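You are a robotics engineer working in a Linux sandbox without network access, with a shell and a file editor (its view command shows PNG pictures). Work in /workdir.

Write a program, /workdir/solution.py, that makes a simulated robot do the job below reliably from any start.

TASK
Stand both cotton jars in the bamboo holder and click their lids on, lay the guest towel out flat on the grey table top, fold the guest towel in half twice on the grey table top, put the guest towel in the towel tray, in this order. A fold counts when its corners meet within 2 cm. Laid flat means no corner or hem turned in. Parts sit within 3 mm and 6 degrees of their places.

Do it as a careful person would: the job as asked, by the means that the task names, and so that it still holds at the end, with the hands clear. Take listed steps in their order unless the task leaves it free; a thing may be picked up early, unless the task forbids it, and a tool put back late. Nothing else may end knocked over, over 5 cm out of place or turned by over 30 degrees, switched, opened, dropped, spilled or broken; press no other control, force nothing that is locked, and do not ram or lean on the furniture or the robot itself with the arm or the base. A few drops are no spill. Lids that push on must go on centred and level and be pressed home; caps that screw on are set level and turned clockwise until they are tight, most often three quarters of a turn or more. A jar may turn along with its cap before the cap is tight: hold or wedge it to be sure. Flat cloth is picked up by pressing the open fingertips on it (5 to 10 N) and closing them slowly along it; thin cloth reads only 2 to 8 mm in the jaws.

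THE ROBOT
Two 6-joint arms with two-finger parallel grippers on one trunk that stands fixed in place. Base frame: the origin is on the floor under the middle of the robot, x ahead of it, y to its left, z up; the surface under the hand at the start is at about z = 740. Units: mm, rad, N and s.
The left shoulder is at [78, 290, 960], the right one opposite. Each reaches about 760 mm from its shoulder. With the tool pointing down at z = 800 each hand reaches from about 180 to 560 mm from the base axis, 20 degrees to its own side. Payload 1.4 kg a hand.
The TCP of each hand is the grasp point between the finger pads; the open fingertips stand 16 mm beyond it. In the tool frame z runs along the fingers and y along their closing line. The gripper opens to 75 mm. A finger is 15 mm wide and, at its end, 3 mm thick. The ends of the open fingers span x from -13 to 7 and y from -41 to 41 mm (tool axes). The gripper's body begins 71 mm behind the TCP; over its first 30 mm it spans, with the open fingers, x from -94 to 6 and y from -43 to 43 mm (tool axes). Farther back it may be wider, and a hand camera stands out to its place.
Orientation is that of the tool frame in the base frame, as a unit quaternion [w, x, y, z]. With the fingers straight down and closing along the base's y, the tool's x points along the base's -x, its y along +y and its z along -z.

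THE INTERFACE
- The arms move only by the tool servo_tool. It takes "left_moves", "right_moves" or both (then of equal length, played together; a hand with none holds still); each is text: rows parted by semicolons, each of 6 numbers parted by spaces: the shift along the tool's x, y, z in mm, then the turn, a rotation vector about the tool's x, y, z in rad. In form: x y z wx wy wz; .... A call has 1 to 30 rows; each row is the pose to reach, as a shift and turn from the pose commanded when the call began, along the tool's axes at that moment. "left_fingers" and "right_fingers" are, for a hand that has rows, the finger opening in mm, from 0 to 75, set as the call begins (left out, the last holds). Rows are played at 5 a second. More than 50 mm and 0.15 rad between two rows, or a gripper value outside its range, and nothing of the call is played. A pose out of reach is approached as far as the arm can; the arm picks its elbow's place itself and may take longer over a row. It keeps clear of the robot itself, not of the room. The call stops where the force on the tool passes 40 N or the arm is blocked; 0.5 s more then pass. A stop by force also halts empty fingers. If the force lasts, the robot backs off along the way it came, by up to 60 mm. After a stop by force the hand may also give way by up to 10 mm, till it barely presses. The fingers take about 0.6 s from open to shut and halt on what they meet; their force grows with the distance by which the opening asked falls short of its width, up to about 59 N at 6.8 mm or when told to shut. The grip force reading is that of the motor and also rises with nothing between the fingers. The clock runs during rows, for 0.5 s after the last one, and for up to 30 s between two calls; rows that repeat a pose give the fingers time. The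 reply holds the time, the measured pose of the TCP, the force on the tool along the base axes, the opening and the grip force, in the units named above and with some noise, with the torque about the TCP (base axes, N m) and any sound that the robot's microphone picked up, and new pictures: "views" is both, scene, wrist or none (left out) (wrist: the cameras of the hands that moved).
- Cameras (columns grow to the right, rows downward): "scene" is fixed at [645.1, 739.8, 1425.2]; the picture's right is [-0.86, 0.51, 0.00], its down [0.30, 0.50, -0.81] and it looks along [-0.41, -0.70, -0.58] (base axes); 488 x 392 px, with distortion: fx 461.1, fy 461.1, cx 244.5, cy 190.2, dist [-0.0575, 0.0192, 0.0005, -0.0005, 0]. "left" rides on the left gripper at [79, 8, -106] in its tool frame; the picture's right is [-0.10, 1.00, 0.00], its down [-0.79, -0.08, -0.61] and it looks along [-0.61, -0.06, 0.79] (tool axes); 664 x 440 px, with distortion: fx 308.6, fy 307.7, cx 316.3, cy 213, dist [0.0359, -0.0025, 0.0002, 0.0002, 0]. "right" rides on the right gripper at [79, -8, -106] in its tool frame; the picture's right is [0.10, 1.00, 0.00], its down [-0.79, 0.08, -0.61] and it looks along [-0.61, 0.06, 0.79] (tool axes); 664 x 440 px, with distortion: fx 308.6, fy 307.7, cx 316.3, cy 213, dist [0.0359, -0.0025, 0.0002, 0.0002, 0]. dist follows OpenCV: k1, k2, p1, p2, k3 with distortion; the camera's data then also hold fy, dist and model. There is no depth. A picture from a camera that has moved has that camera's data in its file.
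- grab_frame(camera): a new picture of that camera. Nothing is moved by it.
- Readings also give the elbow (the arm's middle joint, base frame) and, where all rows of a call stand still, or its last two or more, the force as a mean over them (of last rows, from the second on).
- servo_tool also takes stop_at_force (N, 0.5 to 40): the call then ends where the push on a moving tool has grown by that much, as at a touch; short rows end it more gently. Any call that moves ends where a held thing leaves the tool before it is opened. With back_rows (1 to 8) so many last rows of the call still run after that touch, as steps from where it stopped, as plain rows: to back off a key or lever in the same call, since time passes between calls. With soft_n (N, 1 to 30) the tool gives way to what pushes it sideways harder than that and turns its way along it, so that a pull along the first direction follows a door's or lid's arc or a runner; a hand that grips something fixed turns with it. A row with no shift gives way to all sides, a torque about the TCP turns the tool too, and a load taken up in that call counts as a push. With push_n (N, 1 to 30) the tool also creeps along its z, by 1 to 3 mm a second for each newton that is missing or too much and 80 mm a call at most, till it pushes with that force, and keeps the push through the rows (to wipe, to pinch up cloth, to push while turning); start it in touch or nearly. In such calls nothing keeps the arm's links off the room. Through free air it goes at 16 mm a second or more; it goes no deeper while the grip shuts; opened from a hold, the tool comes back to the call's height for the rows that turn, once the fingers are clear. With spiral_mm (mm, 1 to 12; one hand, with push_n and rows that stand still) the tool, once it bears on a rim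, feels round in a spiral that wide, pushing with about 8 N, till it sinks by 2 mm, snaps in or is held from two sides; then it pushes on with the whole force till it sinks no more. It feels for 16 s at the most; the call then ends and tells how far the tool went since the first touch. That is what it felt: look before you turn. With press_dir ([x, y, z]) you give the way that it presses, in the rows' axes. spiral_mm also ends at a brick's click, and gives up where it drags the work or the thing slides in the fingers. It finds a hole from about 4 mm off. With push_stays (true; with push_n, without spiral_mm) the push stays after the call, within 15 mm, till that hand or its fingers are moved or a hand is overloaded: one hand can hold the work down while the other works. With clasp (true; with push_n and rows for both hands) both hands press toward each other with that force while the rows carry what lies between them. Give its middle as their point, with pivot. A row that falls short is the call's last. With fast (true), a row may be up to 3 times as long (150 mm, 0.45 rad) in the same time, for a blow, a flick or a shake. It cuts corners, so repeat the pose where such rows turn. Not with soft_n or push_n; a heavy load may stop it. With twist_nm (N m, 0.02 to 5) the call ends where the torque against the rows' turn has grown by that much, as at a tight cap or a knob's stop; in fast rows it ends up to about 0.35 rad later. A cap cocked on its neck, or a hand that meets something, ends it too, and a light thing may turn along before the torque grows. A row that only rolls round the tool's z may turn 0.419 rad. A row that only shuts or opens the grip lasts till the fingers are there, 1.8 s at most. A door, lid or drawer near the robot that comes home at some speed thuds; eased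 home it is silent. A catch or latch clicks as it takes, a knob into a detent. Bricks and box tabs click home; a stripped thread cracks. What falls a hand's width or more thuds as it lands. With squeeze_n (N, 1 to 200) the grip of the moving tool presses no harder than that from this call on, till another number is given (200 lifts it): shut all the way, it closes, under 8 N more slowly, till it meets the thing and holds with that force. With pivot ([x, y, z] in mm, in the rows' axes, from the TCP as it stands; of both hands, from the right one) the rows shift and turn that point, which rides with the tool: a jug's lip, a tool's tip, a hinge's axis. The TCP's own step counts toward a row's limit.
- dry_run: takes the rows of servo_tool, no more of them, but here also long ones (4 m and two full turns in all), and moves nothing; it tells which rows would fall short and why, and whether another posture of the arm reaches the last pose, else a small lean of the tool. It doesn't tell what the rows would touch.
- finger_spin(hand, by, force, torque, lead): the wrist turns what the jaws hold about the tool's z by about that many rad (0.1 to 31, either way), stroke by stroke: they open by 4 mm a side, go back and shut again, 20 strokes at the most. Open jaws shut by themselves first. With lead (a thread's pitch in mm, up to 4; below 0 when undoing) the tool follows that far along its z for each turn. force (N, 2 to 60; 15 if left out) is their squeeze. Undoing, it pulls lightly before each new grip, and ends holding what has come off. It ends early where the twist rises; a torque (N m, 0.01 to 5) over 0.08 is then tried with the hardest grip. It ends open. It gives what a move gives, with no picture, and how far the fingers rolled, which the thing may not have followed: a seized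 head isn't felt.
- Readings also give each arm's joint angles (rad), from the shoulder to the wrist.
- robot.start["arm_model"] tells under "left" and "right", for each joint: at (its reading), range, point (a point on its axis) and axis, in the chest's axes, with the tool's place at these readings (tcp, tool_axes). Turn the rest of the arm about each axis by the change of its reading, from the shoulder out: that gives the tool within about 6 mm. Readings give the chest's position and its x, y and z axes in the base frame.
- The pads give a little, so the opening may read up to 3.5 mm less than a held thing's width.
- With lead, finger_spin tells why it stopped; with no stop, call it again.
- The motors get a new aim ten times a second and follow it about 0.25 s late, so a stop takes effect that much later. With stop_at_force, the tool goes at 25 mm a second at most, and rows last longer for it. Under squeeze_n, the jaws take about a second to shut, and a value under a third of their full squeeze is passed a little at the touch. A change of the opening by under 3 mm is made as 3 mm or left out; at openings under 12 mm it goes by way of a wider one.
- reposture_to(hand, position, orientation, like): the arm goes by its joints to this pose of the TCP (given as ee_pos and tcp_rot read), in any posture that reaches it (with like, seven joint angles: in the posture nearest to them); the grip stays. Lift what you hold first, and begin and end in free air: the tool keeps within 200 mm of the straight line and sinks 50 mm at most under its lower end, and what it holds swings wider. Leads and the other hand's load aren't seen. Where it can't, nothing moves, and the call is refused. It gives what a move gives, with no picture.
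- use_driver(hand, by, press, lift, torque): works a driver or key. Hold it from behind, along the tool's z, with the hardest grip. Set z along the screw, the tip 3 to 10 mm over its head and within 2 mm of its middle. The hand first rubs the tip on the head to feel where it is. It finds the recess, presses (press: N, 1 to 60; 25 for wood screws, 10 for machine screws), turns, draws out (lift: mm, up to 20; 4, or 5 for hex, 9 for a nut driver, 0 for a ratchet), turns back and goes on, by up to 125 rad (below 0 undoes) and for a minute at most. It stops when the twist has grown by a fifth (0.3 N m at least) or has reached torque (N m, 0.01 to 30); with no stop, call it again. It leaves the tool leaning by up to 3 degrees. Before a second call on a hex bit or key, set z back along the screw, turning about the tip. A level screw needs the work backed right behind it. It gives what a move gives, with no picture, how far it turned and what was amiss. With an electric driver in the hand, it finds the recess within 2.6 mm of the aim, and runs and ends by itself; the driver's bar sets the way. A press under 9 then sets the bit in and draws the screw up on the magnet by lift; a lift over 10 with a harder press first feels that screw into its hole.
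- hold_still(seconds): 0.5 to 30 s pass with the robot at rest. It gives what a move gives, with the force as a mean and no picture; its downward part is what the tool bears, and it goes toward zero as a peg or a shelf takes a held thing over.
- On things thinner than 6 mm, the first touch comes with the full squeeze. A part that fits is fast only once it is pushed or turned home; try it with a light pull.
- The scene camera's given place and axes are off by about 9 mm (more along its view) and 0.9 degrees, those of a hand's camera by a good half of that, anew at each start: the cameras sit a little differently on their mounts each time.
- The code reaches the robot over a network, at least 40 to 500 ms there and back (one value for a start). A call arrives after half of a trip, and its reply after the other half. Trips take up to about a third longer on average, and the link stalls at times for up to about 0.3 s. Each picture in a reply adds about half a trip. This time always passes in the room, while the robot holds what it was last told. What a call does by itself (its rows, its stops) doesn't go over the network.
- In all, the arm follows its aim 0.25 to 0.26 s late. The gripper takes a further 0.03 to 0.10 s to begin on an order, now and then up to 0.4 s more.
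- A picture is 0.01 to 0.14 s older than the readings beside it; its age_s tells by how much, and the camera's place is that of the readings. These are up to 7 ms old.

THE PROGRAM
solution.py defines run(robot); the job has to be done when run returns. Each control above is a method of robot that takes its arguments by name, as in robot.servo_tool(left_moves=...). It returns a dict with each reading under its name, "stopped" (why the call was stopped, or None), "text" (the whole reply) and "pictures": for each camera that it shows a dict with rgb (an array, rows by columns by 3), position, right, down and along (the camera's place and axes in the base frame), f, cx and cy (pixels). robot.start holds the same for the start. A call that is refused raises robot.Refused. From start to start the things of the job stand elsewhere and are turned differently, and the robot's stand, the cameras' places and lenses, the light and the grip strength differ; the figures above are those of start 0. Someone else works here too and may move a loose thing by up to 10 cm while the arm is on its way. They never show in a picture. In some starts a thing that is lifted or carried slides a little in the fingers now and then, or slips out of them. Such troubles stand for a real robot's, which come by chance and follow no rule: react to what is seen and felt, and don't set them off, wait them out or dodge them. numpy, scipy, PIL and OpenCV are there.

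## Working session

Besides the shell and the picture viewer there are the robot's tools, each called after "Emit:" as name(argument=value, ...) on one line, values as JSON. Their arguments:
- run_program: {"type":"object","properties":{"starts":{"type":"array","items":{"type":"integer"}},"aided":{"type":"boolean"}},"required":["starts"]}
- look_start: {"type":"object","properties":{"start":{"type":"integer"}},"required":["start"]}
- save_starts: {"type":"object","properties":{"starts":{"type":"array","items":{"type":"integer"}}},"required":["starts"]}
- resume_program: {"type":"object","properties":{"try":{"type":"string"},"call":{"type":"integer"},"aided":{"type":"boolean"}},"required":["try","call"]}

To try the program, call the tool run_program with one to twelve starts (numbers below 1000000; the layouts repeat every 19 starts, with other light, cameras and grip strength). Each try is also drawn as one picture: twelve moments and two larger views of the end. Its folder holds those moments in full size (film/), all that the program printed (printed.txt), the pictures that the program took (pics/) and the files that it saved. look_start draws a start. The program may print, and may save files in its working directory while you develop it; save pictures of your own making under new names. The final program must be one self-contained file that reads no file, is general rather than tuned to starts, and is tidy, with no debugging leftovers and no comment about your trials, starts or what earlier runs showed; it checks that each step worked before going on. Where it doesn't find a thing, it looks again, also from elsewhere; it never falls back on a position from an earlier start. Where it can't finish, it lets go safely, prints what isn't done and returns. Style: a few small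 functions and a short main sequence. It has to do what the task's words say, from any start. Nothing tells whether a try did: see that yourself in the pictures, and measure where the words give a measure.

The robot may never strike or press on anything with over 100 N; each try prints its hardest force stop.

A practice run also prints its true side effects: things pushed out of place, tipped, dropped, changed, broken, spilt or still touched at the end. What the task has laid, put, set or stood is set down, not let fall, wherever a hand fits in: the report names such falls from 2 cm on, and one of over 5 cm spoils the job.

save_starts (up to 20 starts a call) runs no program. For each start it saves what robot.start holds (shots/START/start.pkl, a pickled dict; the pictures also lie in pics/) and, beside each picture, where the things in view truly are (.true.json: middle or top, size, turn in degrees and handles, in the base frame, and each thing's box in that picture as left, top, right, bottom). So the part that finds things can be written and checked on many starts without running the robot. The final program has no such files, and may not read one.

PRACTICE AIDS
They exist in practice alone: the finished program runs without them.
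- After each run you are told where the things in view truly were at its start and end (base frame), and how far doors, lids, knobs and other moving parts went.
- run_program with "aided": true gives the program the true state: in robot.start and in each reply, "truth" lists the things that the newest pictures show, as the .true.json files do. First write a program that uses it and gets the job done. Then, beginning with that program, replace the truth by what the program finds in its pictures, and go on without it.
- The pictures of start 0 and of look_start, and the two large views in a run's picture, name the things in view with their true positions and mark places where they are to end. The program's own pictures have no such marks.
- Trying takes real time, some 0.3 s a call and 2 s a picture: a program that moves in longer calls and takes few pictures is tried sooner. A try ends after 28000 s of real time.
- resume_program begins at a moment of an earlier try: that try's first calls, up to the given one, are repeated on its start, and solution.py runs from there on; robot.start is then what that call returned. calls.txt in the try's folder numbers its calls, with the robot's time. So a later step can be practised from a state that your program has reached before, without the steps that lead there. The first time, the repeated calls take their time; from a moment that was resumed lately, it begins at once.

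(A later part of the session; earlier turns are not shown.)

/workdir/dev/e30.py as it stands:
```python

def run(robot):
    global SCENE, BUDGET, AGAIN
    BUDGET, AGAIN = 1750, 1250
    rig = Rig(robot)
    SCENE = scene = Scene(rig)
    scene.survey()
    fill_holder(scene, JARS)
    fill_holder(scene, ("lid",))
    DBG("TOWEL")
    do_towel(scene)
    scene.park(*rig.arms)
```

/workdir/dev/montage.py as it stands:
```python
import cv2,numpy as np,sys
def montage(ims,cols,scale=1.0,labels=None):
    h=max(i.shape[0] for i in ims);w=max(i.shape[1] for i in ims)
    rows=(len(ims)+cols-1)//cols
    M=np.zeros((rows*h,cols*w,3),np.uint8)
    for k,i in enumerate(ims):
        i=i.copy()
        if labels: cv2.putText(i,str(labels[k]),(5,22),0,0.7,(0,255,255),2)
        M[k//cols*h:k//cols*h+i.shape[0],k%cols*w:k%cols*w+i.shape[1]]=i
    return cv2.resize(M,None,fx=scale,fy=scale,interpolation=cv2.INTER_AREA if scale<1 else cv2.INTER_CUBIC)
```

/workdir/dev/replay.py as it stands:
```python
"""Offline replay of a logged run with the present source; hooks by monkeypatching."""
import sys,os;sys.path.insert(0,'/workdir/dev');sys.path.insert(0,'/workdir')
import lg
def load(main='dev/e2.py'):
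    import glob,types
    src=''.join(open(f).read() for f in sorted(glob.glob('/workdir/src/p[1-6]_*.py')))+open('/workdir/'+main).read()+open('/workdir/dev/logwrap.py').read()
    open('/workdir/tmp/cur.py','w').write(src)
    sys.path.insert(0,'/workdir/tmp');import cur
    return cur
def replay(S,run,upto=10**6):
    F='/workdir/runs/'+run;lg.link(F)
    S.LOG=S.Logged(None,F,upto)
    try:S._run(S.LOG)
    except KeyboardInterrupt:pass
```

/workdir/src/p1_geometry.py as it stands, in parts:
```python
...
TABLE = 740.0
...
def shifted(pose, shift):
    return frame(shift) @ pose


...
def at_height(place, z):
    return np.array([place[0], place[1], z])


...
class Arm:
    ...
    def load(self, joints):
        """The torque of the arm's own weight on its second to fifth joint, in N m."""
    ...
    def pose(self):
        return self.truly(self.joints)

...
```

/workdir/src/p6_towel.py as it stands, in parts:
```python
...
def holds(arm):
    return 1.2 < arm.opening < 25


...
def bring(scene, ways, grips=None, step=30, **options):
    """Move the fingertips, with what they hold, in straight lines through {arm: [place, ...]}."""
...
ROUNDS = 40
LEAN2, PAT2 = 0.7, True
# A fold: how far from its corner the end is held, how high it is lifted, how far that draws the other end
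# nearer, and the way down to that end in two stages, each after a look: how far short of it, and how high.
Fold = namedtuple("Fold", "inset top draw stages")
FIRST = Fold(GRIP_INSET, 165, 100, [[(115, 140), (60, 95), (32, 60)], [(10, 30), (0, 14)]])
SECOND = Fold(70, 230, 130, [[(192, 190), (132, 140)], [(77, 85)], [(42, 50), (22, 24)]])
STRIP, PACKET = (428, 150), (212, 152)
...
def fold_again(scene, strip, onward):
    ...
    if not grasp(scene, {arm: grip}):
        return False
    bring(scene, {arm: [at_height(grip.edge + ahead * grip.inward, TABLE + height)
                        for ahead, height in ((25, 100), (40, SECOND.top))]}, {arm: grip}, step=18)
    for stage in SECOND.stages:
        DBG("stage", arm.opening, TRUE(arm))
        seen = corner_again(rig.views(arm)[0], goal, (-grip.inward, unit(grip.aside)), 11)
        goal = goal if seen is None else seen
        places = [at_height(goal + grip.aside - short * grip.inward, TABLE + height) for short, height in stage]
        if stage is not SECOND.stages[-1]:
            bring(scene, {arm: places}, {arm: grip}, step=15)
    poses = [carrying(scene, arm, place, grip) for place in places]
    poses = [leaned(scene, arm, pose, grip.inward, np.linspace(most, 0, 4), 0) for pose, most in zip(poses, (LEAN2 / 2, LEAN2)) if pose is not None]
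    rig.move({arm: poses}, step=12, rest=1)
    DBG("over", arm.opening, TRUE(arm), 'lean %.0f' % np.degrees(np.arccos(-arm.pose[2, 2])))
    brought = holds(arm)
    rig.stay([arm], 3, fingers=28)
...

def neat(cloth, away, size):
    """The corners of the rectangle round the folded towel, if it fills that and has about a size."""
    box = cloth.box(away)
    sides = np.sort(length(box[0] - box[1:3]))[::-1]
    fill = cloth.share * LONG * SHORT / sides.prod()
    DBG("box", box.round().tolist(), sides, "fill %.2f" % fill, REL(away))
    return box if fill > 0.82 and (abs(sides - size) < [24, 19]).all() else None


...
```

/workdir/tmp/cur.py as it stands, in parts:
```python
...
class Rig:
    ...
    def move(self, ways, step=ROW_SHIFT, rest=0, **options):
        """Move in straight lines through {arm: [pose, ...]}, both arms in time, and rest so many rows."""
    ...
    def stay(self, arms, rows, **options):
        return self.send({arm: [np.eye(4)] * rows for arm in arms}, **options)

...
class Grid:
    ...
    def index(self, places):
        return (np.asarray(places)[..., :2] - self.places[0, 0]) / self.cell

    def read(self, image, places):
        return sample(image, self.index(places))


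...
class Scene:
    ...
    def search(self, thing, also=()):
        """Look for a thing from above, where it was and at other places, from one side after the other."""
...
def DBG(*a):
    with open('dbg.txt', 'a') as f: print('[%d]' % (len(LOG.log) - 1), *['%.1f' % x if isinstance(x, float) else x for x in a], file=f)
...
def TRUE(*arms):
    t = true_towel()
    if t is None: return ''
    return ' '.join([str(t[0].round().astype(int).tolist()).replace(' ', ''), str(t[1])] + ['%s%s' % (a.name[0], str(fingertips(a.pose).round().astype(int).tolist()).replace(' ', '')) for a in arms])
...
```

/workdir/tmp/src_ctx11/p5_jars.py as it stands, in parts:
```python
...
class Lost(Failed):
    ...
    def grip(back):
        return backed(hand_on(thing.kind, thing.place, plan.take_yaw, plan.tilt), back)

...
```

```bash
cd /workdir; python3 - <<'E'
p='src/p6_towel.py'; s=open(p).read()
def sub(a,b,count=1):
    global s
    assert s.count(a)>=1,a
    s=s.replace(a,b,count)
def between(start,end,new):
    global s
    i=s.index(start); j=s.index(end,i)
    s=s[:i]+new+s[j:]
between('''        places = [at_height(goal + grip.aside''','''def neat(''','''        bring(scene, {arm: [at_height(goal + WING * grip.aside - short * grip.inward, TABLE + height)
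                            for short, height in stage]}, {arm: grip}, step=15)
    DBG("over", arm.opening, TRUE(arm), 'lean %.0f' % np.degrees(np.arccos(-arm.pose[2, 2])))
    brought = holds(arm)
    rig.stay([arm], 3, fingers=28)
    rig.move({arm: [shifted(arm.aim, at_height(0.4 * up * grip.inward, up)) for up in (15, 35, 70)]}, step=10)
    return brought


''')
sub('LEAN2, PAT2 = 0.7, True\n','WING = 0.92\n')
sub('[(42, 50), (22, 24)]','[(46, 50), (26, 24)]')
sub('SECOND = Fold(70, 230, 130','SECOND = Fold(70, 230, 140')
open(p,'w').write(s)
E
cat src/p5_jars.py
```

```text
# ---------------------------------------------------------------- jars and lids

SQUEEZE = 40
EASY_REACH = 655
LONG_SLIDE = 12
TILTS = np.radians([0, 10, -10, 20, -20, 30, -30, 38, -40, 45, 50, 55, 60])
# For picking up and for letting go: the jaws' opening; and the width that they then hold.
Jaws = namedtuple("Jaws", "taking leaving width")
JAWS = {"lid": Jaws(46, 34, 16), "green jar": Jaws(75, 66, 49), "white jar": Jaws(75, 66, 49)}
Plan = namedtuple("Plan", "cost thing arm tilt take_yaw put_yaw", defaults=[None] * 5)
IN_HAND = np.array([2.0, 2.0, 3.0, 0.015, 0.015, 0.3])


class Lost(Failed):
    """A thing is not where it was thought to be; the arguments are the thing and other places to try."""


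def hand_on(kind, place, yaw, tilt):
    """The tool's pose when it holds a jar by its wall, or a lid by its knob, that stands at a place."""
    rotation = aimed(yaw, tilt)
    if kind == "lid":
        height, pad = LID_TOP + 1.5 + 7 * np.cos(tilt) + 6 * abs(np.sin(tilt)), [0, 0, 9]
    else:
        height, pad = 40 + 8 * abs(np.sin(tilt)), [-3, 0, 3]
    return frame(place + UP * height - rotation @ pad, rotation)


def backed(pose, distance):
    return pose @ frame([0, 0, -distance])


def best_yaw(scene, arm, thing, place, tilt, opening):
    """The cost and heading of the best way to hold a thing at a place with some tilt."""
    best = (np.inf, 0.0)
    touching = [t for t in scene.things if t is thing or t.kind == "towel" or length(t.place[:2] - place[:2]) < 10]
    free = copy.copy(arm)
    free.held = None
    for swerve in sorted(np.radians(np.arange(-90, 91, 15)), key=abs):
        yaw = arm.bearing(place) + swerve
        pose = hand_on(thing.kind, place, yaw, tilt)
        slack = min(arm.slack(p) for p in (pose, backed(pose, 85), shifted(pose, 40 * UP)))
        barred = any(length(twist_of(inverse(pose) @ other) * np.repeat([1, 100], 3)) < 30 for other in scene.barred)
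        if slack < 0.03 or abs(swerve) > best[0] or barred:
            continue
        room = min(scene.room(free, backed(pose, back), opening, touching) for back in (0, 45, 95))
        if room > 3:
            best = min(best, (abs(swerve) + 0.15 * max(0, 14 - room) + 6 * max(0, 0.25 - slack), yaw))
    return best


def plan_carry(scene, thing, source, target):
    """The easiest way to carry a thing from one place to another in one grip; endless cost if none."""
    jaws, best = JAWS[thing.kind], Plan(np.inf)
    for arm, tilt in itertools.product(scene.rig.arms, TILTS):
        lean = 2 * abs(tilt) + 10 * max(0, tilt - 0.8) * (thing.kind == "lid")
        if lean < best.cost and max(arm.distance(source), arm.distance(target)) < 740:
            put_cost, put_yaw = best_yaw(scene, arm, thing, target, tilt, jaws.leaving)
            if put_cost < best.cost:
                take_cost, take_yaw = best_yaw(scene, arm, thing, source, tilt, jaws.taking)
                best = min(best, Plan(lean + take_cost + put_cost, thing, arm, tilt, take_yaw, put_yaw), key=by_first)
    return best


def free_places(scene, near, count):
    """Places on the table, within easy reach and with room round them, the nearest first."""
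    places = [at_height(p, TABLE) for p in Grid(near, 420, 60).places.reshape(-1, 2)]
    places = [p for p in places if 260 < min(arm.distance(p) for arm in scene.rig.arms) < 560
              and scene.inside_table(p) > 60 and min(scene.gap(p[None]), p[0] - 190) > 65]
    return sorted(places, key=lambda p: length(p[:2] - near[:2]))[:count]


def plan_relay(scene, thing, target):
    """A free place from which a thing is easily brought to its target: the cost in all, and the plan to get there."""
    best = (np.inf, None, None)
    for place in free_places(scene, (thing.place + target) / 2, 20):
        onward = plan_carry(scene, thing, place, target).cost
        if onward < best[0]:
            plan = plan_carry(scene, thing, thing.place, place)
            best = min(best, (onward + plan.cost, place, plan), key=by_first)
    return best


def holding(arm):
    return -5 < arm.opening - JAWS[arm.held.kind].width < 3


def take(scene, plan):
    """Close in on a thing, looking at it twice on the way, and grip it."""
    rig, arm, thing, jaws = scene.rig, plan.arm, plan.thing, JAWS[plan.thing.kind]
    scene.park(rig.other(arm))

    def grip(back):
        return backed(hand_on(thing.kind, thing.place, plan.take_yaw, plan.tilt), back)

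    view = scene.look({arm: grip(95)}, fingers=75)[0]
    off = scene.refind(view, thing)
    DBG("take", thing.kind, off, thing.place)
    if off is None or off > 15:
        raise Lost(thing)
    rig.move({arm: [grip(50)]}, step=20, fingers=max(60, jaws.taking))
    off = scene.refind(rig.views(arm)[0], thing)
    DBG("take", thing.kind, off, thing.place)
    if off is not None and off <= 10:
        rig.move({arm: [grip(back) for back in (30, 20, 12, 8, 4, 2, 0)]}, 10, fingers=jaws.taking)
    if length(arm.place - grip(0)[:3, 3]) > 8:
        scene.barred += [grip(0)] * rig.stopped
        rig.move({arm: [backed(arm.pose, 45)]})
        raise Lost(thing)
    DBG("at grip", twist_of(inverse(grip(0)) @ arm.pose)[:3])
    arm.held = Thing(thing.kind, inverse(arm.pose) @ thing.pose)
    arm.held.pose[1, 3] = 0
    rig.stay([arm], 6, fingers=0, squeeze_n=SQUEEZE)
    scene.moved(thing, thing.pose)
    scene.things.remove(thing)


def let_go(scene, arm, thing, place):
    """Open the fingers and draw back; the thing is thought to stand at a place then."""
    scene.rig.stay([arm], 4, fingers=JAWS[thing.kind].leaving)
    arm.held, thing.pose = None, frame(place)
    scene.things.append(thing)
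    scene.rig.move({arm: [backed(arm.pose, 45), shifted(backed(arm.pose, 80), 10 * UP)]}, 20)


def check_grip(scene, plan):
    """If the thing has left the fingers, it is somewhere on the way here."""
    if not holding(plan.arm):
        DBG("DROPPED", plan.arm.opening, NEWS())
        here, source = plan.arm.place, plan.thing.place
        let_go(scene, plan.arm, plan.thing, at_height(here, TABLE))
        raise Lost(plan.thing, source, (here + source) / 2)


def see_held(view):
    """Measure how far the held thing has slid in the fingers; a jar's outline tells only of a long slide."""
    arm, held = view.arm, view.arm.held
    slides = [(0, 0, 0), (5, 0, 0), (10, 0, 0)]
    if held.kind != "lid":
        slides = itertools.product(range(0, 45, 7), (0, 10), (0, 0.2, -0.2))
    best = (0.4, held.pose)
    for down, aside, swing in slides:
        guess = nudge([aside, 0, 0, 0, swing, 0]) @ held.pose @ frame(-down * UP)
        found = fit(view, held.kind, arm.pose @ guess, 8, IN_HAND)
        if convincing(found, 0.25, 0):
            pose = arm.mount @ found.seen
            best = max(best, (found.matched + 0.1 * (length(pose[:3, 3] - held.place) < 10), pose), key=by_first)
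    slid = length(best[1][:3, 3] - held.place)
    DBG("held", held.kind, (best[1] - held.pose)[:3, 3], 57 * twist_of(inverse(held.pose) @ best[1])[3:], "%.2f" % best[0])
    if held.kind == "lid" or slid > LONG_SLIDE:
        held.pose = best[1]
    return slid


def upright_at(arm, place, yaw):
    """The tool's pose that stands what it holds upright at a place."""
    tool = inverse(arm.held.pose)
    return frame(place, about_z(yaw - heading(tool[:, 1]) + np.pi / 2)) @ tool


def foot(arm):
    return (arm.pose @ arm.held.pose)[:3, 3]


def hover(scene, plan, place):
    """Carry the held thing close to a place; give the view from there, less that thing, and how far it has slid."""
    arm = plan.arm
    goal = upright_at(arm, place, plan.put_yaw)
    poses = [shifted(backed(goal, back), up * UP) for back, up in ((65, 0), (50, 22), (30, 40), (0, 50))]
    check_grip(scene, plan)
    scene.park(scene.rig.other(arm))
    for _ in range(2):
        stopped = scene.go({arm: next((p for p in poses if scene.room(arm, p) > 10), poses[-1])}, rest=1)
        check_grip(scene, plan)
        if not stopped:
            break
    view = scene.rig.views(arm)[0]
    slid = see_held(view)
    return view.without([Thing(arm.held.kind, arm.pose @ arm.held.pose)]), slid


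def lower(scene, plan, place, depth):
    """Lower the held thing into a hole of some depth, feeling round if it meets the rim; tell whether it is in."""
    rig, arm = scene.rig, plan.arm
    over = upright_at(arm, place + (depth + 7) * UP, plan.put_yaw)
    rig.move({arm: [raised(over, (arm.place[2] + over[2, 3]) / 2), over]}, step=5, stop_at_force=18)
    for force in (14, 22):
        check_grip(scene, plan)
        rig.move({arm: [upright_at(arm, place - (2 if depth else 12) * UP, plan.put_yaw)]}, step=3, stop_at_force=force)
        DBG("down", rig.stopped, foot(arm) - place, arm.force)
        if foot(arm)[2] - place[2] < (4 if depth else 8):
            return True
        if see_held(rig.views(arm)[0]) > LONG_SLIDE:
            return False
        if depth:
            rig.stay([arm], 4, push_n=10, spiral_mm=5, press_dir=(-UP @ arm.pose[:3, :3]).round(4).tolist())
            DBG("spiral", foot(arm) - place, arm.force, NEWS())
    return foot(arm)[2] - place[2] < 4


def click(rig, arm):
    """Press the held lid down, harder the second time, till it is heard to snap home."""
    for force in (25, 32):
        if "snap" not in rig.heard:
            rig.press(arm, force)
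            DBG("click", force, foot(arm), arm.force, NEWS())
    return "snap" in rig.heard


def pockets(scene):
    return carry(scene.one("holder").pose, [[x, 0, POCKET_FLOOR] for x in (-POCKET_SPACING, POCKET_SPACING)])


def reach_to(scene, place):
    return min(arm.distance(place) for arm in scene.rig.arms)


def seated(scene, kinds, index):
    return [thing for thing in scene.all(*kinds) if thing.seat == index]


def seat(scene, kind, index):
    """What a jar or lid is to stand on at one of the pockets, where exactly, and how deep it sinks in."""
    if kind != "lid":
        return scene.one("holder"), pockets(scene)[index], HOLDER_TOP - POCKET_FLOOR
    jar = seated(scene, JARS, index)[0]
    return jar, jar.place + UP * (JAR_HEIGHT - LID_PLUG), LID_PLUG


def bring_home(scene, plan, index):
    """Bring the held thing into its seat, measuring that on the way; tell whether it got there."""
    rig, arm, thing, holder, searched = scene.rig, plan.arm, plan.thing, scene.one("holder"), False
    for _ in range(5):
        support, place, _ = seat(scene, thing.kind, index)
        cost, yaw = best_yaw(scene, arm, thing, place, plan.tilt, JAWS[thing.kind].leaving)
        if cost == np.inf:
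            break
        plan, before = plan._replace(put_yaw=yaw), support.pose
        view, slid = hover(scene, plan, place)
        if slid > LONG_SLIDE:
            break
        off = scene.refind(view, support)
        DBG("support", support.kind, off, support.place)
        if not searched and (off is None or off > 10 and support is not holder):
            support.pose, searched = before, True
            scene.search(holder)
        elif off is None or off <= 10:
            rig.heard, searched = "", False
            done = lower(scene, plan, *seat(scene, thing.kind, index)[1:]) and (thing.kind != "lid" or click(rig, arm))
            scene.moved(holder, holder.pose)
            if done:
                return True
            rig.move({arm: [shifted(arm.pose, 25 * UP)]}, step=10)
    return False


def put_aside(scene, plan, places):
    """Set the held thing down on the table, at the first of some places that the hand gets to."""
    for place in places:
        cost, yaw = best_yaw(scene, plan.arm, plan.thing, place, plan.tilt, JAWS[plan.thing.kind].leaving)
        if cost < np.inf:
            plan = plan._replace(put_yaw=yaw)
            hover(scene, plan, place)
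            if not lower(scene, plan, place, 0):
                lower(scene, plan, place, 0)
            return let_go(scene, plan.arm, plan.thing, place)
    raise Failed("there is no place to put the %s down" % plan.thing.kind)


def draw_holder(scene, arm):
    """If a pocket is beyond easy reach, draw the holder nearer by the jar that a hand holds in it."""
    holder, far = scene.one("holder"), max(pockets(scene), key=lambda p: reach_to(scene, p))
    if reach_to(scene, far) <= EASY_REACH + 10:
        return
    outline = carry(holder.pose, np.vstack([ring(36, 0, x) for x in (-50, 0, 50)]))
    pulls = [at_height(-toward(one.bearing(far) + aside) * (one.distance(far) - EASY_REACH) / np.cos(aside), 0)
             for one in scene.rig.arms for aside in (0, 0.35, -0.35, 0.7, -0.7)]
    pulls = [pull for pull in pulls if arm.slack(shifted(arm.pose, pull)) > 0] or [np.zeros(3)]
    others = scene.all("towel", "holder") + [jar for jar in scene.all(*JARS) if jar.seat is not None]
    pull = max(pulls, key=lambda pull: min(25, scene.gap(outline + pull, others)) - 0.1 * length(pull))
    DBG("pull", pull)
    scene.rig.move({arm: [shifted(arm.pose, pull + 2 * UP)]}, step=6)
    scene.moved(holder, shifted(holder.pose, pull))


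def fill_pocket(scene, kinds, empty):
    """Carry the handiest loose jar or lid to an empty seat, or else to a place from which that is easier."""
    index = next((k for k in empty if reach_to(scene, pockets(scene)[k]) < EASY_REACH + 40), empty[-1])
    place = seat(scene, kinds[0], index)[1]
    loose = seated(scene, kinds, None)
    plan = min((plan_carry(scene, thing, thing.place, place) for thing in loose), key=by_first)
    if plan.cost > 3:
        cost, aside, relay = min((plan_relay(scene, thing, place) for thing in loose), key=by_first)
        if cost < plan.cost:
            DBG("RELAY", relay.thing.kind, relay.arm.name, np.degrees(relay[3:]), aside)
            take(scene, relay)
            return put_aside(scene, relay, [aside] + free_places(scene, aside, 20))
    if plan.cost == np.inf:
        raise Failed("no hand can bring a %s to the holder" % loose[0].kind)
    DBG("PLAN", plan.thing.kind, plan.arm.name, np.degrees(plan[3:]), plan.cost)
    take(scene, plan)
    home = bring_home(scene, plan, index)
    if home and kinds == JARS:
        draw_holder(scene, plan.arm)
        if index != empty[0]:
            scene.rig.move({plan.arm: [shifted(plan.arm.pose, 30 * UP)]}, step=8)
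            index = next((k for k in empty if bring_home(scene, plan, k)), None)
    if not home or index is None:
        return put_aside(scene, plan, free_places(scene, plan.thing.place, 40))
    let_go(scene, plan.arm, plan.thing, seat(scene, plan.thing.kind, index)[1])
    plan.thing.seat = index
    confirm(scene, plan.arm, plan.thing)


def confirm(scene, arm, thing):
    """See that a jar or lid sits in its seat; if not, it counts as loose again."""
    view, holder = scene.rig.views(arm)[0], scene.one("holder")
    DBG("holder", scene.refind(view, holder))
    for again in (False, True):
        if again:
            view = scene.search(holder)
        pose = scene.measure(view, thing)
        DBG("confirm", pose is not None and pose[:3, 3] - thing.place)
        if pose is not None and length(pose[:3, 3] - thing.place) < 6:
            return
    thing.pose, thing.seat = frame(at_height(thing.place, TABLE)), None
    raise Lost(thing)


def fill_holder(scene, kinds):
    """Give each pocket its jar, or each jar its lid, the farther one first."""
    for _ in range(12):
        empty = [k for k in (0, 1) if not seated(scene, kinds, k)]
        if not empty:
            return
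        try:
            fill_pocket(scene, kinds, sorted(empty, key=lambda k: -reach_to(scene, pockets(scene)[k])))
        except Lost as lost:
            DBG("lost")
            scene.search(lost.args[0], lost.args[1:])
    raise Failed("a %s would not go into its place" % kinds[0])
```

```bash
cd /workdir; sed -n 125,300p src/p3_vision.py; cat runs/052_start34/dbg.txt | cut -c1-170 | head -40; tail -3 runs/052_start34/err.txt
```

```text
    return np.c_[x + radius * np.cos(angles), radius * np.sin(angles), np.full(48, z)]


def slab(long, wide, heights):
    return np.array(list(itertools.product((-long / 2, long / 2), (-wide / 2, wide / 2), heights)))


def drum(radius, heights):
    return np.vstack([ring(radius, z) for z in heights])


JAR_RADIUS, JAR_HEIGHT = 24.5, 70.0
LID_PLUG, LID_TOP, KNOB_TOP = 6.0, 12.6, 28.0
POCKET_SPACING, POCKET_FLOOR, HOLDER_TOP = 43.0, 8.0, 20.0
JARS = ("green jar", "white jar")

# size: the footprint (one number: round). spot: a colour, its height, the cell to search with, and the
# bands, by distance from the footprint's edge, that have the colour and that lack it. outlines: convex
# bodies, each with the layer that is higher inside it and the pixels by which blur makes it look wider.
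Kind = namedtuple("Kind", "size height spot outlines")
KINDS = {
    "holder": Kind((160, 72), HOLDER_TOP, ("bamboo", 10, 5, (-40, -3), (12, 20)),
                   [(slab(160.4, 72.1, (0.6, HOLDER_TOP)), "brown", -0.26)]
                   + [(ring(25.9, 19.8, x), "dark", -0.12) for x in (-POCKET_SPACING, POCKET_SPACING)]),
    "tray": Kind((230, 290), 25, ("walnut", 12, 10, (-50, -6), (14, 34)),
                 [(slab(227, 287.4, (4.8, 26.9)), "brown", -0.26)]),
    "table": Kind((1400, 700), 0, ("grey", 0, 16, (-90, -8), (8, 70)), [(slab(1400.7, 697, (-1.1,)), "light", 0.58)]),
    "lid": Kind((49,), KNOB_TOP, ("bamboo", 10, 2.5, (-25, -3), (6, 12)),
                [(drum(24.4, (LID_PLUG, LID_TOP)), "brown", -0.26)]),
    "green jar": Kind((49,), JAR_HEIGHT, ("sage", 69, 1.5, (-3, -0.5), (-25, -15)),
                      [(drum(24.3, (1.5, 70.4)), "tint", -0.14)]),
    "white jar": Kind((49,), JAR_HEIGHT, ("ridge", 69.8, 1.5, (-2.5, -0.5), (-7, -4.5)),
                      [(ring(22.4, 69.8), "dark", -0.7), (ring(23.8, 69.8), "light", 0.5),
                       (drum(24.3, (1.5, 70.4)), "either", 0)]),
    "towel": Kind((240,), 60, None, []),
}


def outside(kind, places):
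    """How far places, in a thing's own frame, lie outside its footprint."""
    size = np.array(KINDS[kind].size)
    if len(size) == 1:
        return length(places[..., :2]) - size[0] / 2
    beyond = abs(places[..., :2]) - size / 2
    return length(np.maximum(beyond, 0)) + np.minimum(beyond.max(-1), 0)


def evidence(views, colour, grid, z):
    """From -1 to 1: how surely each cell has a colour, over all views that see it; 0 where none does."""
    total, weight = 0.0, 1e-6
    for view in views:
        if colour == "ridge":
            light, seen = view.from_above(view.layers["light"], grid, z)
            vote = np.clip((light / (cv2.GaussianBlur(light, (0, 0), 2.5) + 0.05) - 0.96) / 0.04, -1, 1)
            vote *= 1 - view.from_above(view.coloured("bamboo"), grid, z)[0]
        else:
            vote, seen = view.from_above(np.where(view.coloured(colour), 1, -0.99), grid, z)
        total, weight = total + vote * seen**2, weight + seen**2
    return (total / weight).astype(np.float32)


def spot(views, kind, centre, reach, foot=TABLE, count=1):
    """The likeliest rough poses of a kind of thing near a place, as (score, pose)."""
    size = KINDS[kind].size
    colour, z, cell, with_colour, without = KINDS[kind].spot
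    span = length(size) / 2 + max(without[1], 2)
    grid, stencil = Grid(centre, reach + span, cell), Grid((0, 0), span, cell)
    votes = evidence(views, colour, grid, foot + z)
    yaws = np.arange(0, np.pi, 4 * cell / length(size)) if len(size) == 2 else [0.0]
    scores = []
    for yaw in yaws:
        away = outside(kind, stencil.places @ about_z(yaw)[:2, :2])
        within, around = ((away >= low) & (away <= high) for low, high in (with_colour, without))
        pattern = (within / within.sum() - around / around.sum()) / 2
        scores.append(cv2.filter2D(votes, -1, pattern.astype(np.float32), borderType=cv2.BORDER_CONSTANT))
    best = np.where(length(grid.places - np.asarray(centre)[:2]) <= reach, np.max(scores, 0), -1)
    found = []
    for _ in range(count):
        at = np.unravel_index(best.argmax(), best.shape)
        yaw = yaws[np.argmax([score[at] for score in scores])]
        found.append((best[at], frame(at_height(grid.places[at], foot), about_z(yaw))))
        best[length(grid.places - grid.places[at]) < 0.9 * min(size)] = -1
    return found


def silhouette(seen, body):
    """Points, three pixels or so apart, on the outline of a convex body, and the outline's direction."""
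    near = carry(seen, body)
    if near[:, 2].min() > 30:
        corners = body[cv2.convexHull((near[:, :2] / near[:, 2:]).astype(np.float32), returnPoints=False)[:, 0]]
    else:
        corners = body[cv2.convexHull(body[:, :2].astype(np.float32), clockwise=True, returnPoints=False)[:, 0]]
    return along(corners, np.roll(corners, -1, 0), max(length(near).min() / 100, length(np.ptp(body, axis=0)) / 150))


def along(starts, ends, spacing):
    counts = np.maximum(1, length(ends - starts) / spacing).astype(int)
    shares = np.concatenate([(np.arange(n) + 0.5) / n for n in counts])[:, None]
    starts, ends = np.repeat(starts, counts, 0), np.repeat(ends, counts, 0)
    return starts + shares * (ends - starts), unit(ends - starts)


def edge_offsets(view, seen, points, directions, layer, blur, reach):
    """For outline points: how they move in the picture with the thing's twist, how far off their
    edges are (nan: none), and which of them are in sight."""
    near = carry(seen, points)
    where = view.pixels(near)
    outward = -left_of(unit(view.pixels(near + 0.01 * directions @ seen[:3, :3].T) - where))
    steps = np.arange(-reach - 1, reach + 1.1, 0.25)
    across = where[:, None] + steps[:, None] * outward[:, None]
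    in_sight = (near[:, 2] > 30) & (sample(view.clear, across[:, ::8]).min(1) > 0.99)
    profile = sample(view.layers[layer], across)
    drop = profile[:, :-4] - profile[:, 4:]
    drop = abs(drop) if layer == "either" else drop
    best = drop.argmax(1)
    sharp = (drop.max(1) > 0.025) & (best > 0) & (best < drop.shape[1] - 1)
    depth = np.maximum(near[:, 2:], 30)
    pull = np.c_[outward, -(outward * near[:, :2] / depth).sum(1)] * view.picture["f"] / depth @ seen[:3, :3]
    return np.c_[pull, np.cross(points, pull)], np.where(sharp, steps[2:-2][best] - blur, np.nan), in_sight


Fit = namedtuple("Fit", "seen gain offset shown matched")
ON_TABLE = np.array([30, 30, 1.0, 0.005, 0.005, 0.3])
ROUGHLY = np.array([30, 30, 15, 0.03, 0.03, 0.3])


def fit_outlines(view, seen, trace, reach, spread):
    """Fit a thing's pose in the camera's frame to the edges along trace(pose).

    The fit tells what the edges say of a further twist (gain @ twist = offset, in units of their
    noise), the share of the outline that is in sight and the share of that with an edge on it.
    """
    guess = seen
    for reach in np.maximum(2, reach * np.array([1, 0.7, 0.4, 0.2, 0.1, 0])):
        parts = [edge_offsets(view, seen, *part, np.round(reach)) for part in trace(seen)]
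        gain, offset, in_sight = (np.concatenate(column) for column in zip(*parts))
        used = in_sight & np.isfinite(offset)
        if used.sum() < 12:
            return None
        gain, offset, twist = gain[used], offset[used], np.zeros(6)
        for tolerance in (reach, reach / 2, reach / 4):
            weight = np.sqrt(min(1, 20 / used.sum())) / 0.25 / np.hypot(1, (offset - gain @ twist) / tolerance) ** 2
            twist = np.linalg.lstsq(np.vstack([gain * weight[:, None], np.diag(1 / spread)]),
                                    np.r_[offset * weight, twist_of(inverse(seen) @ guess) / spread])[0]
        seen, offset = seen @ nudge(twist), offset - gain @ twist
    summary = np.linalg.qr(np.c_[gain, offset] * weight[:, None], "r")[:6]
    return Fit(seen, summary[:, :6], summary[:, 6], in_sight.mean(), (abs(offset) < 0.8).sum() / in_sight.sum())


def fit(view, kind, pose, reach, spread=ON_TABLE):
    """Fit a kind of thing to a view, from a rough pose; a jar in its pocket has its foot hidden."""
    hidden = 11 if kind in JARS and abs(pose[2, 3] - TABLE - POCKET_FLOOR) < 4 else -np.inf

    def trace(seen):
        return [(*silhouette(seen, np.maximum(body, [-np.inf, -np.inf, hidden])), layer, blur)
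                for body, layer, blur in KINDS[kind].outlines]

    return fit_outlines(view, inverse(view.camera) @ pose, trace, reach, spread)


def fit_mount(arm, pictures):
    """Find how the camera sits on its hand from the open fingers, which stand still in all pictures."""
    mean = dict(pictures[0], rgb=np.mean([p["rgb"] for p in pictures], 0))
    view = View(arm, mean, [])
    view.clear = np.ones(mean["rgb"].shape[:2], bool)
    built = CAMERA_MOUNT[arm.name]
    fingers = [carry(inverse(built), finger) for finger in (FINGER[::-1], FINGER * [1, -1, 1])]
    points, directions = along(np.vstack([f[:-1] for f in fingers]), np.vstack([f[1:] for f in fingers]), 1.5)
    shifts = np.array(list(itertools.product(np.arange(-16, 17.0), np.arange(-16, 17.0), np.arange(-15, 16.0, 3))))
    where = view.pixels(points[::3] + shifts[:, None])
    outward = -3 * left_of(unit(view.pixels(points + 0.01 * directions) - view.pixels(points)))[::3]
    contrast = sample(view.layers["dark"], where - outward) - sample(view.layers["dark"], where + outward)
    first = frame(shifts[np.minimum(contrast, 0.4).mean(1).argmax()])
    found = fit_outlines(view, first, lambda _: [(points, directions, "dark", 0)], 6, np.r_[[4.0] * 3, [0.006] * 3])
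    if found:
        arm.mount = built @ inverse(found.seen)
[0] variant 40
[18] PLAN white jar left [ 50.  -38.7 -19.8] 2.4
[21] take white jar 1.5 [403.6 246.1 740. ]
[23] take white jar 0.3 [403.7 246.3 740. ]
[24] at grip [-0.4 -0.5  0.1]
[27] held white jar [ 0.7 -0.3 -0.9] [-0.4  0.9 -4.9] 0.47
[27] support holder 2.4 [688.2  38.  740. ]
[29] down False [1.2 0.1 0.1] [ 7.9 -2.6  1.2]
[29] pull [-43.9 -20.4   0. ]
[33] held white jar [ 0.8 -0.2 -0.9] [ 0.2  0.5 22.9] 0.45
[33] support holder 9.7 [649.8  25.6 740. ]
[35] down True [ 0.  -0.8 10.3] [ 4.5 -3.  -1. ]
[37] held white jar [0. 0. 0.] [0. 0. 0.] 0.40
[38] spiral [ 3.9 -6.6 -6.4] [-0.1  0.1 11.1] {'the left tool went since the first touch': [-5.9, -0.5, -1.4]}
[39] down False [ -2.5  -1.1 -16.7] [ 6.1 -3.4  8.8]
[42] holder None
[42] confirm False
[45] confirm [-1.3 -0.   0. ]
[45] PLAN green jar left [ 30.  -26.2 -21.9] 1.0
[48] take green jar 1.4 [379.3 142.2 740. ]
[50] take green jar 0.7 [378.7 141.9 740. ]
[51] at grip [-2.3 -0.6 -0.5]
[53] DROPPED 21.2 {'stopped in row 9 (left hand)': 'the held thing left the tool; the commanded pose is now the measured one'}
[55] lost
[57] PLAN green jar left [ 30.  -23.5 -22.1] 1.9
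[59] take green jar 5.0 [560.   88.3 740. ]
[61] take green jar None [560.   88.3 740. ]
[62] lost
[64] PLAN green jar left [ 30.  -22.8 -22.1] 1.9
[66] take green jar 6.9 [558.2  92.4 740. ]
[68] take green jar None [558.2  92.4 740. ]
[69] lost
[75] PLAN green jar left [ 30.  -23.3 -22.1] 1.9
[77] take green jar 10.2 [555.8  91.9 740. ]
[79] take green jar None [555.8  91.9 740. ]
[80] lost
[82] PLAN green jar left [ 30.  -22.8 -22.1] 1.9
[84] take green jar None [563.1  88.  740. ]
[84] lost
[86] PLAN green jar left [ 30.  -22.8 -22.1] 1.9
  File "solution.py", line 1284, in fill_holder
    raise Failed("a %s would not go into its place" % kinds[0])
<run_path>.Failed: a green jar would not go into its place
```

```bash
cd /workdir; cat dev/vw.py | head -30; cat dev/lg.py | head -40; grep -l DROPPED runs/0[3-5]*/dbg.txt | while read f; do echo $f $(grep -A3 DROPPED $f | cut -c1-60 | tr '\n' '|') $(tail -1 $(dirname $f)/err.txt 2>/dev/null); done; ls -d runs/03[0-9]_* runs/04[0-9]_* runs/052* | wc -l
```

```text
"""views of a logged run, with the calibration saved at its end"""
import sys,os,pickle;sys.path.insert(0,'/workdir/dev')
import replay,lg,numpy as np,cv2
from montage import montage
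S=replay.load('dev/e30.py')
np.set_printoptions(precision=1,suppress=True,linewidth=200)
def load(run,idx=None):
    F='/workdir/runs/'+run;L=lg.link(F);S.LOG=S.Logged(None,F,0);rig,sc=S.restore(run);views=[];seen=dict(S.SEEN)
    for i,(_,_,r) in enumerate(L):
        for t in r.get('truth') or []: seen[t['name']]=t
        if r.get('pictures') and 'left_ee_pos' in r and (idx is None or i in idx):
            rig.note(r)
            for a in rig.arms:
                p=r['pictures'].get(a.name)
                if p and p.get('file'): v=S.View(a,dict(p,rgb=lg.rgb(F,p)),rig.other(a).body());v.i=i;v.truth=dict(seen);views.append(v)
    return sc,views
import pickle,glob,os,cv2,numpy as np,sys
sys.path.insert(0,'/workdir/dev')
from montage import montage
def link(folder):
    """names the picture files in a log"""
    f=folder+'/log.pkl';L=pickle.load(open(f,'rb'));todo=[p for _,_,r in L for p in (r.get('pictures') or {}).values() if 'file' not in p]
    if todo:
        S={int(cv2.imread(g)[::7,::7].sum()):os.path.basename(g) for g in glob.glob(folder+'/pics/*.png')}
        for p in todo: p['file']=S.get(p['sum'])
        pickle.dump(L,open(f,'wb'))
    return L
def rgb(folder,p): return cv2.imread(folder+'/pics/'+p['file'])[...,::-1].copy()
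if __name__=='__main__':
    cols=int(sys.argv[1]);sc=float(sys.argv[2]);ims=[];lab=[]
    for a in sys.argv[3:]:
        run,idx=a.split('=',1);F='/workdir/runs/'+run;L=link(F)
        P=[(i,c,p) for i,(_,_,r) in enumerate(L) for c,p in (r.get('pictures') or {}).items()]
        for i,c,p in P:
            if eval(idx or '1'): ims.append(rgb(F,p)[...,::-1]);lab.append('%s:%d%s'%(run.split('start')[-1],i,c[0]))
    cv2.imwrite('/workdir/tmp/v.png',montage(ims,cols,sc,lab))
runs/036_start0/dbg.txt [26] DROPPED 20.2 {'stopped in row 8 (left hand)': 'the held|[28] lost|[34] PLAN green jar left [20. -8.8 -7.2] 1.7|[36] take green jar None [535.3 226.1 740. ]| <run_path>.Failed: a green jar would not go into its place
runs/036_start10/dbg.txt [51] DROPPED 0.0 |[53] lost|[55] PLAN lid left [10. 25.5 5.3] 0.3|[57] take lid 0.7 [411. 468.1 740. ]| <run_path>.Failed: the towel would not lie flat
runs/036_start13/dbg.txt [46] DROPPED 0.0 {'stopped in row 6 (left hand)': 'the held |[48] lost| <run_path>.Failed: the white jar is not to be found
runs/036_start7/dbg.txt [85] DROPPED 33.7 |[87] lost|[89] PLAN lid left [ 30. -83.8 -17.2] 1.6|[91] take lid 1.7 [254.3 37.3 740. ]| <run_path>.Failed: the towel would not lie flat
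runs/052_start34/dbg.txt [53] DROPPED 21.2 {'stopped in row 9 (left hand)': 'the held|[55] lost|[57] PLAN green jar left [ 30. -23.5 -22.1] 1.9|[59] take green jar 5.0 [560. 88.3 740. ]| <run_path>.Failed: a green jar would not go into its place
43
```

```bash
cd /workdir; python3 dev/lg.py 3 0.8 "052_start34=i in (53,55,57,59)" "036_start0=i in (30,32,36)" "036_start13=i in (50,53,56)"; for r in 052_start34 036_start0 036_start13; do python3 - $r <<'E'
import sys,pickle
L=pickle.load(open('/workdir/runs/%s/log.pkl'%sys.argv[1],'rb'))
seen={}
for _,_,r in L:
    for t in r.get('truth') or []: seen[t['name']]=t
for n,t in seen.items():
    if 'jar' in n or 'holder' in n: print(sys.argv[1],n,{k:v for k,v in t.items() if k not in('name','box','boxes')})
E
done
```

```text
052_start34 bamboo holder {'centre': [596.0, 46.0, 750.0], 'size': [160.0, 73.0, 20.0], 'yaw': -68.0, 'tilt': 0, 'foot_top_z': [740.0, 760.0]}
052_start34 cotton bud jar {'centre': [612.0, 6.0, 783.0], 'size': [49.0, 49.0, 70.0], 'yaw': -106.0, 'tilt': 0, 'foot_top_z': [748.0, 818.0]}
052_start34 cotton pad jar {'centre': [548.0, 92.0, 795.0], 'size': [49.0, 49.0, 70.0], 'yaw': -99.0, 'tilt': 0, 'foot_top_z': [760.0, 830.0]}
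036_start0 bamboo holder {'centre': [527.0, 192.0, 750.0], 'size': [160.0, 73.0, 20.0], 'yaw': -112.0, 'tilt': 0, 'foot_top_z': [740.0, 760.0]}
036_start0 cotton bud jar {'centre': [230.0, 400.0, 775.0], 'size': [49.0, 49.0, 70.0], 'yaw': 92.0, 'tilt': 0, 'foot_top_z': [740.0, 810.0]}
036_start0 cotton pad jar {'centre': [508.0, 222.0, 795.0], 'size': [49.0, 49.0, 70.0], 'yaw': 81.0, 'tilt': 0, 'foot_top_z': [760.0, 830.0]}
036_start13 bamboo holder {'centre': [536.0, 235.0, 750.0], 'size': [160.0, 73.0, 20.0], 'yaw': 77.0, 'tilt': 0, 'foot_top_z': [740.0, 760.0]}
036_start13 cotton bud jar {'centre': [449.0, 269.0, 765.0], 'size': [49.0, 49.0, 70.0], 'yaw': -7.0, 'tilt': 90, 'foot_top_z': [738.0, 791.0]}
036_start13 cotton pad jar {'centre': [545.0, 276.0, 783.0], 'size': [49.0, 49.0, 70.0], 'yaw': -123.0, 'tilt': 0, 'foot_top_z': [748.0, 818.0]}
```

View /workdir/tmp/v.png

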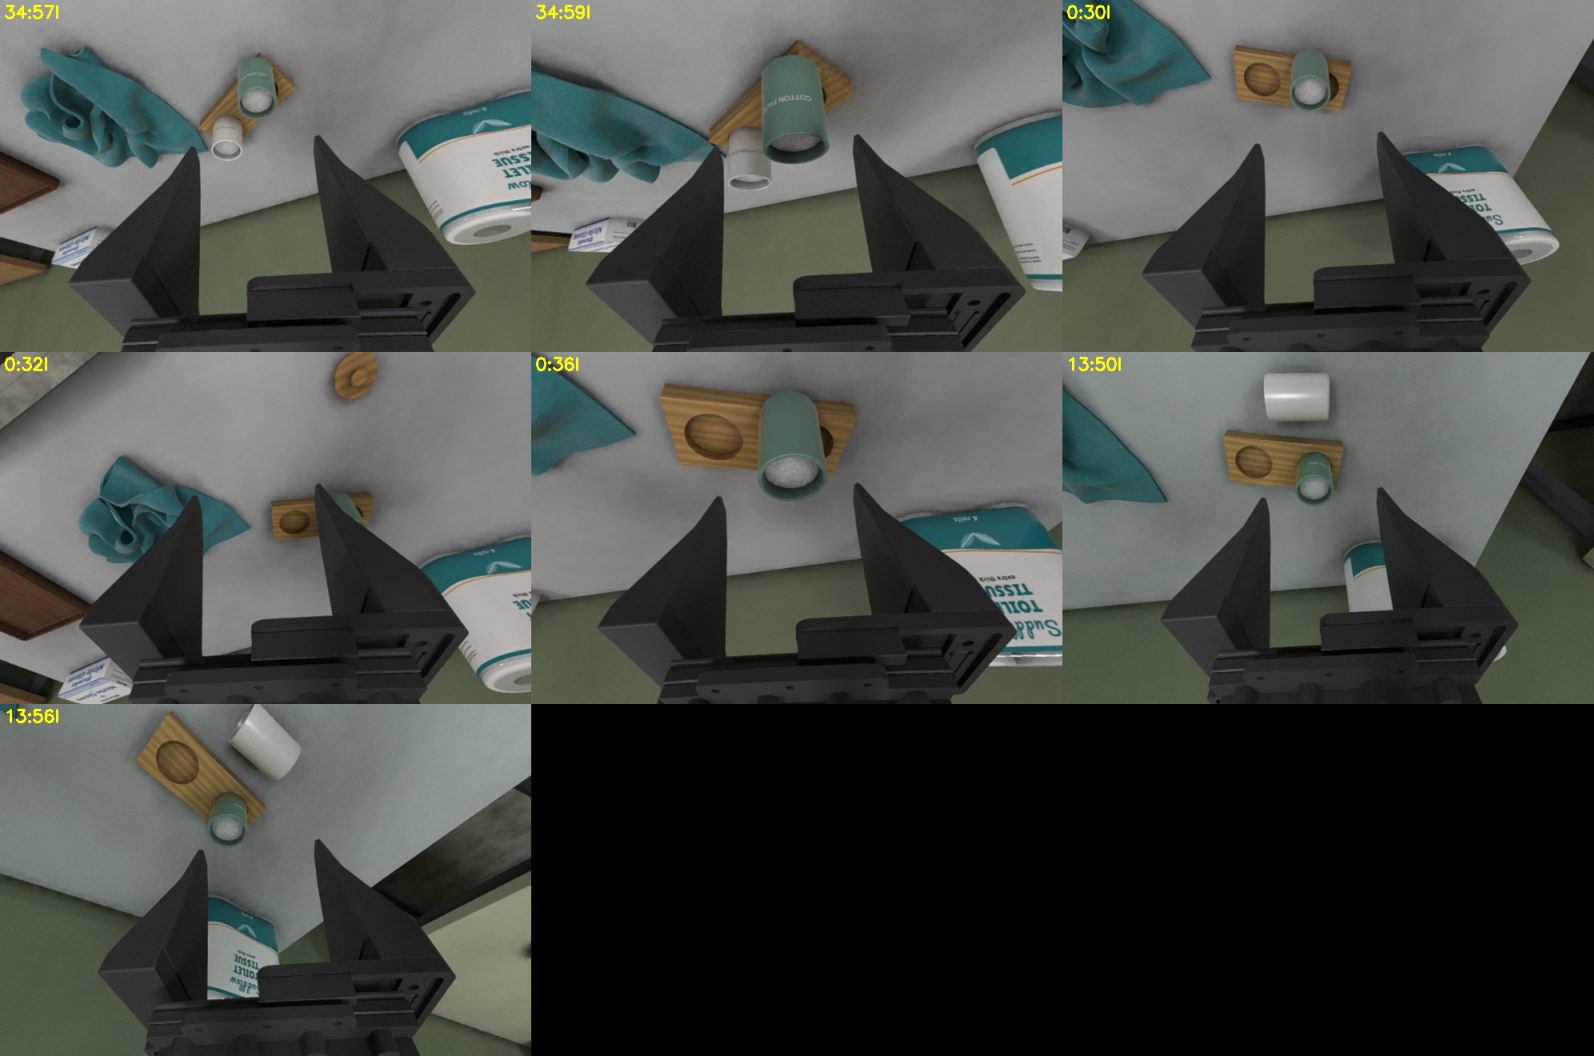

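```bash
cd /workdir; ls runs/036_start13 | grep -v top_ | head -20; cat runs/036_start13/printed.txt | head; sed -n 44,48p runs/036_start13/calls.txt | cut -c1-200; python3 - <<'E'
import pickle,numpy as np
for run,i in (('036_start0',26),('036_start10',51),('036_start13',46),('036_start7',85),('052_start34',53)):
    L=pickle.load(open('/workdir/runs/%s/log.pkl'%run,'rb'))
    print(run)
    for k in (i-2,i-1,i):
        n,a,r=L[k]; print('  ',k,len(a.get('left_moves','').split(';')),r['clock'],r['left_ee_pos'],r['left_opening'],r['left_finger_force'],r['stopped'] and r['stopped'][:50],r.get('heard'))
E
grep -h "held" runs/052*/dbg.txt runs/036*/dbg.txt | awk '{print}' | python3 -c "
import sys,re,numpy as np
for l in sys.stdin:
    m=re.search(r'held (\w+ ?\w*) \[(.*?)\]',l)
    if m:
        v=np.array(m.group(2).split(),float)
        if np.linalg.norm(v)>4: print(l.strip()[:90])"
```

```text
calls.txt
dbg.txt
err.txt
film
film.png
log.pkl
pics
printed.txt
solution.py
state.pkl
Failed('the white jar is not to be found') ['fill_holder', 'search']
calls 67 clock 170.5 real 308
44 129.8 s servo_tool
45 132.7 s servo_tool
46 136.1 s servo_tool
47 138.1 s servo_tool
48 140.2 s servo_tool
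036_start0
   24 8 85.1 [345.8, 176.1, 779.9] 75.0 0.0 None None
   25 6 88.0 [347.4, 175.6, 780.1] 47.5 34.9 None None
   26 8 90.5 [517.8, 235.6, 848.4] 20.2 0.0 stopped in row 8 (left hand): the held thing left  None
036_start10
   49 1 137.3 [380.3, 385.9, 818.9] 59.8 0.1 None None
   50 10 140.6 [386.7, 389.4, 769.4] 46.0 0.1 None None
   51 6 143.9 [387.9, 389.4, 768.9] 0.0 28.1 None None
036_start13
   44 10 129.8 [441.9, 381.3, 783.4] 74.8 0.1 None None
   45 6 132.7 [442.5, 381.3, 782.6] 47.6 35.8 None None
   46 10 136.1 [492.4, 291.0, 883.3] 0.0 17.4 stopped in row 6 (left hand): the held thing left  None
036_start7
   83 1 258.4 [244.4, 72.6, 812.7] 60.5 0.0 None None
   84 10 262.1 [247.2, 47.9, 768.3] 46.2 0.1 None None
   85 6 264.8 [247.0, 44.9, 768.7] 33.7 36.2 None None
052_start34
   51 10 146.9 [372.1, 145.1, 781.1] 74.5 0.1 None None
   52 6 149.5 [373.6, 144.9, 781.6] 47.3 35.2 None None
   53 9 152.1 [551.3, 101.8, 849.2] 21.2 0.0 stopped in row 9 (left hand): the held thing left  None
[27] held green jar [-7.   0.2 -2.6] [ 5.1 -7.4 -1.2] 0.69
[33] held green jar [ 7.  -0.1 -6.2] [6.3 8.  3.8] 0.71
[40] held white jar [-6.3  0.1 -2.7] [ 1.7 -8.9  1.6] 0.43
[30] held green jar [ 8.5 -0.1 -4.2] [-1.2 13.2 22.3] 0.80
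[50] held green jar [ 6.6  0.1 -5.2] [4.5 6.9 7.9] 0.87
[84] held lid [ 2.   0.1 -5.2] [ 3.3  1.4 -8.2] 0.64
[27] held green jar [-3.3  0.1 -2.8] [ 1.4 -1.5 12.9] 0.82
[43] held white jar [ 4.4  0.2 -2.4] [ -2.2   2.4 -28.7] 0.71
[40] held green jar [ 3.5 -0.3  8. ] [-0.5  0.9 -8.3] 0.42
[34] held green jar [3.5 0.  5.5] [  0.6   0.8 -46.4] 0.91
[37] held green jar [ 1.1  0.1 -6.4] [ 0.1  0.3 -7.3] 0.79
[27] held white jar [ 0.4  0.1 -5. ] [-0.4 -0.8  4.8] 0.82
[30] held green jar [ 4.5 -0.  -1.5] [ 0.7  1.5 -8.5] 0.97
[46] held white jar [ 5.9 -0.1 -3.6] [ 2.2  7.3 54.4] 0.62
[73] held lid [ 3.5  1.5 -3.1] [11.5  6.   2.8] 0.75
```

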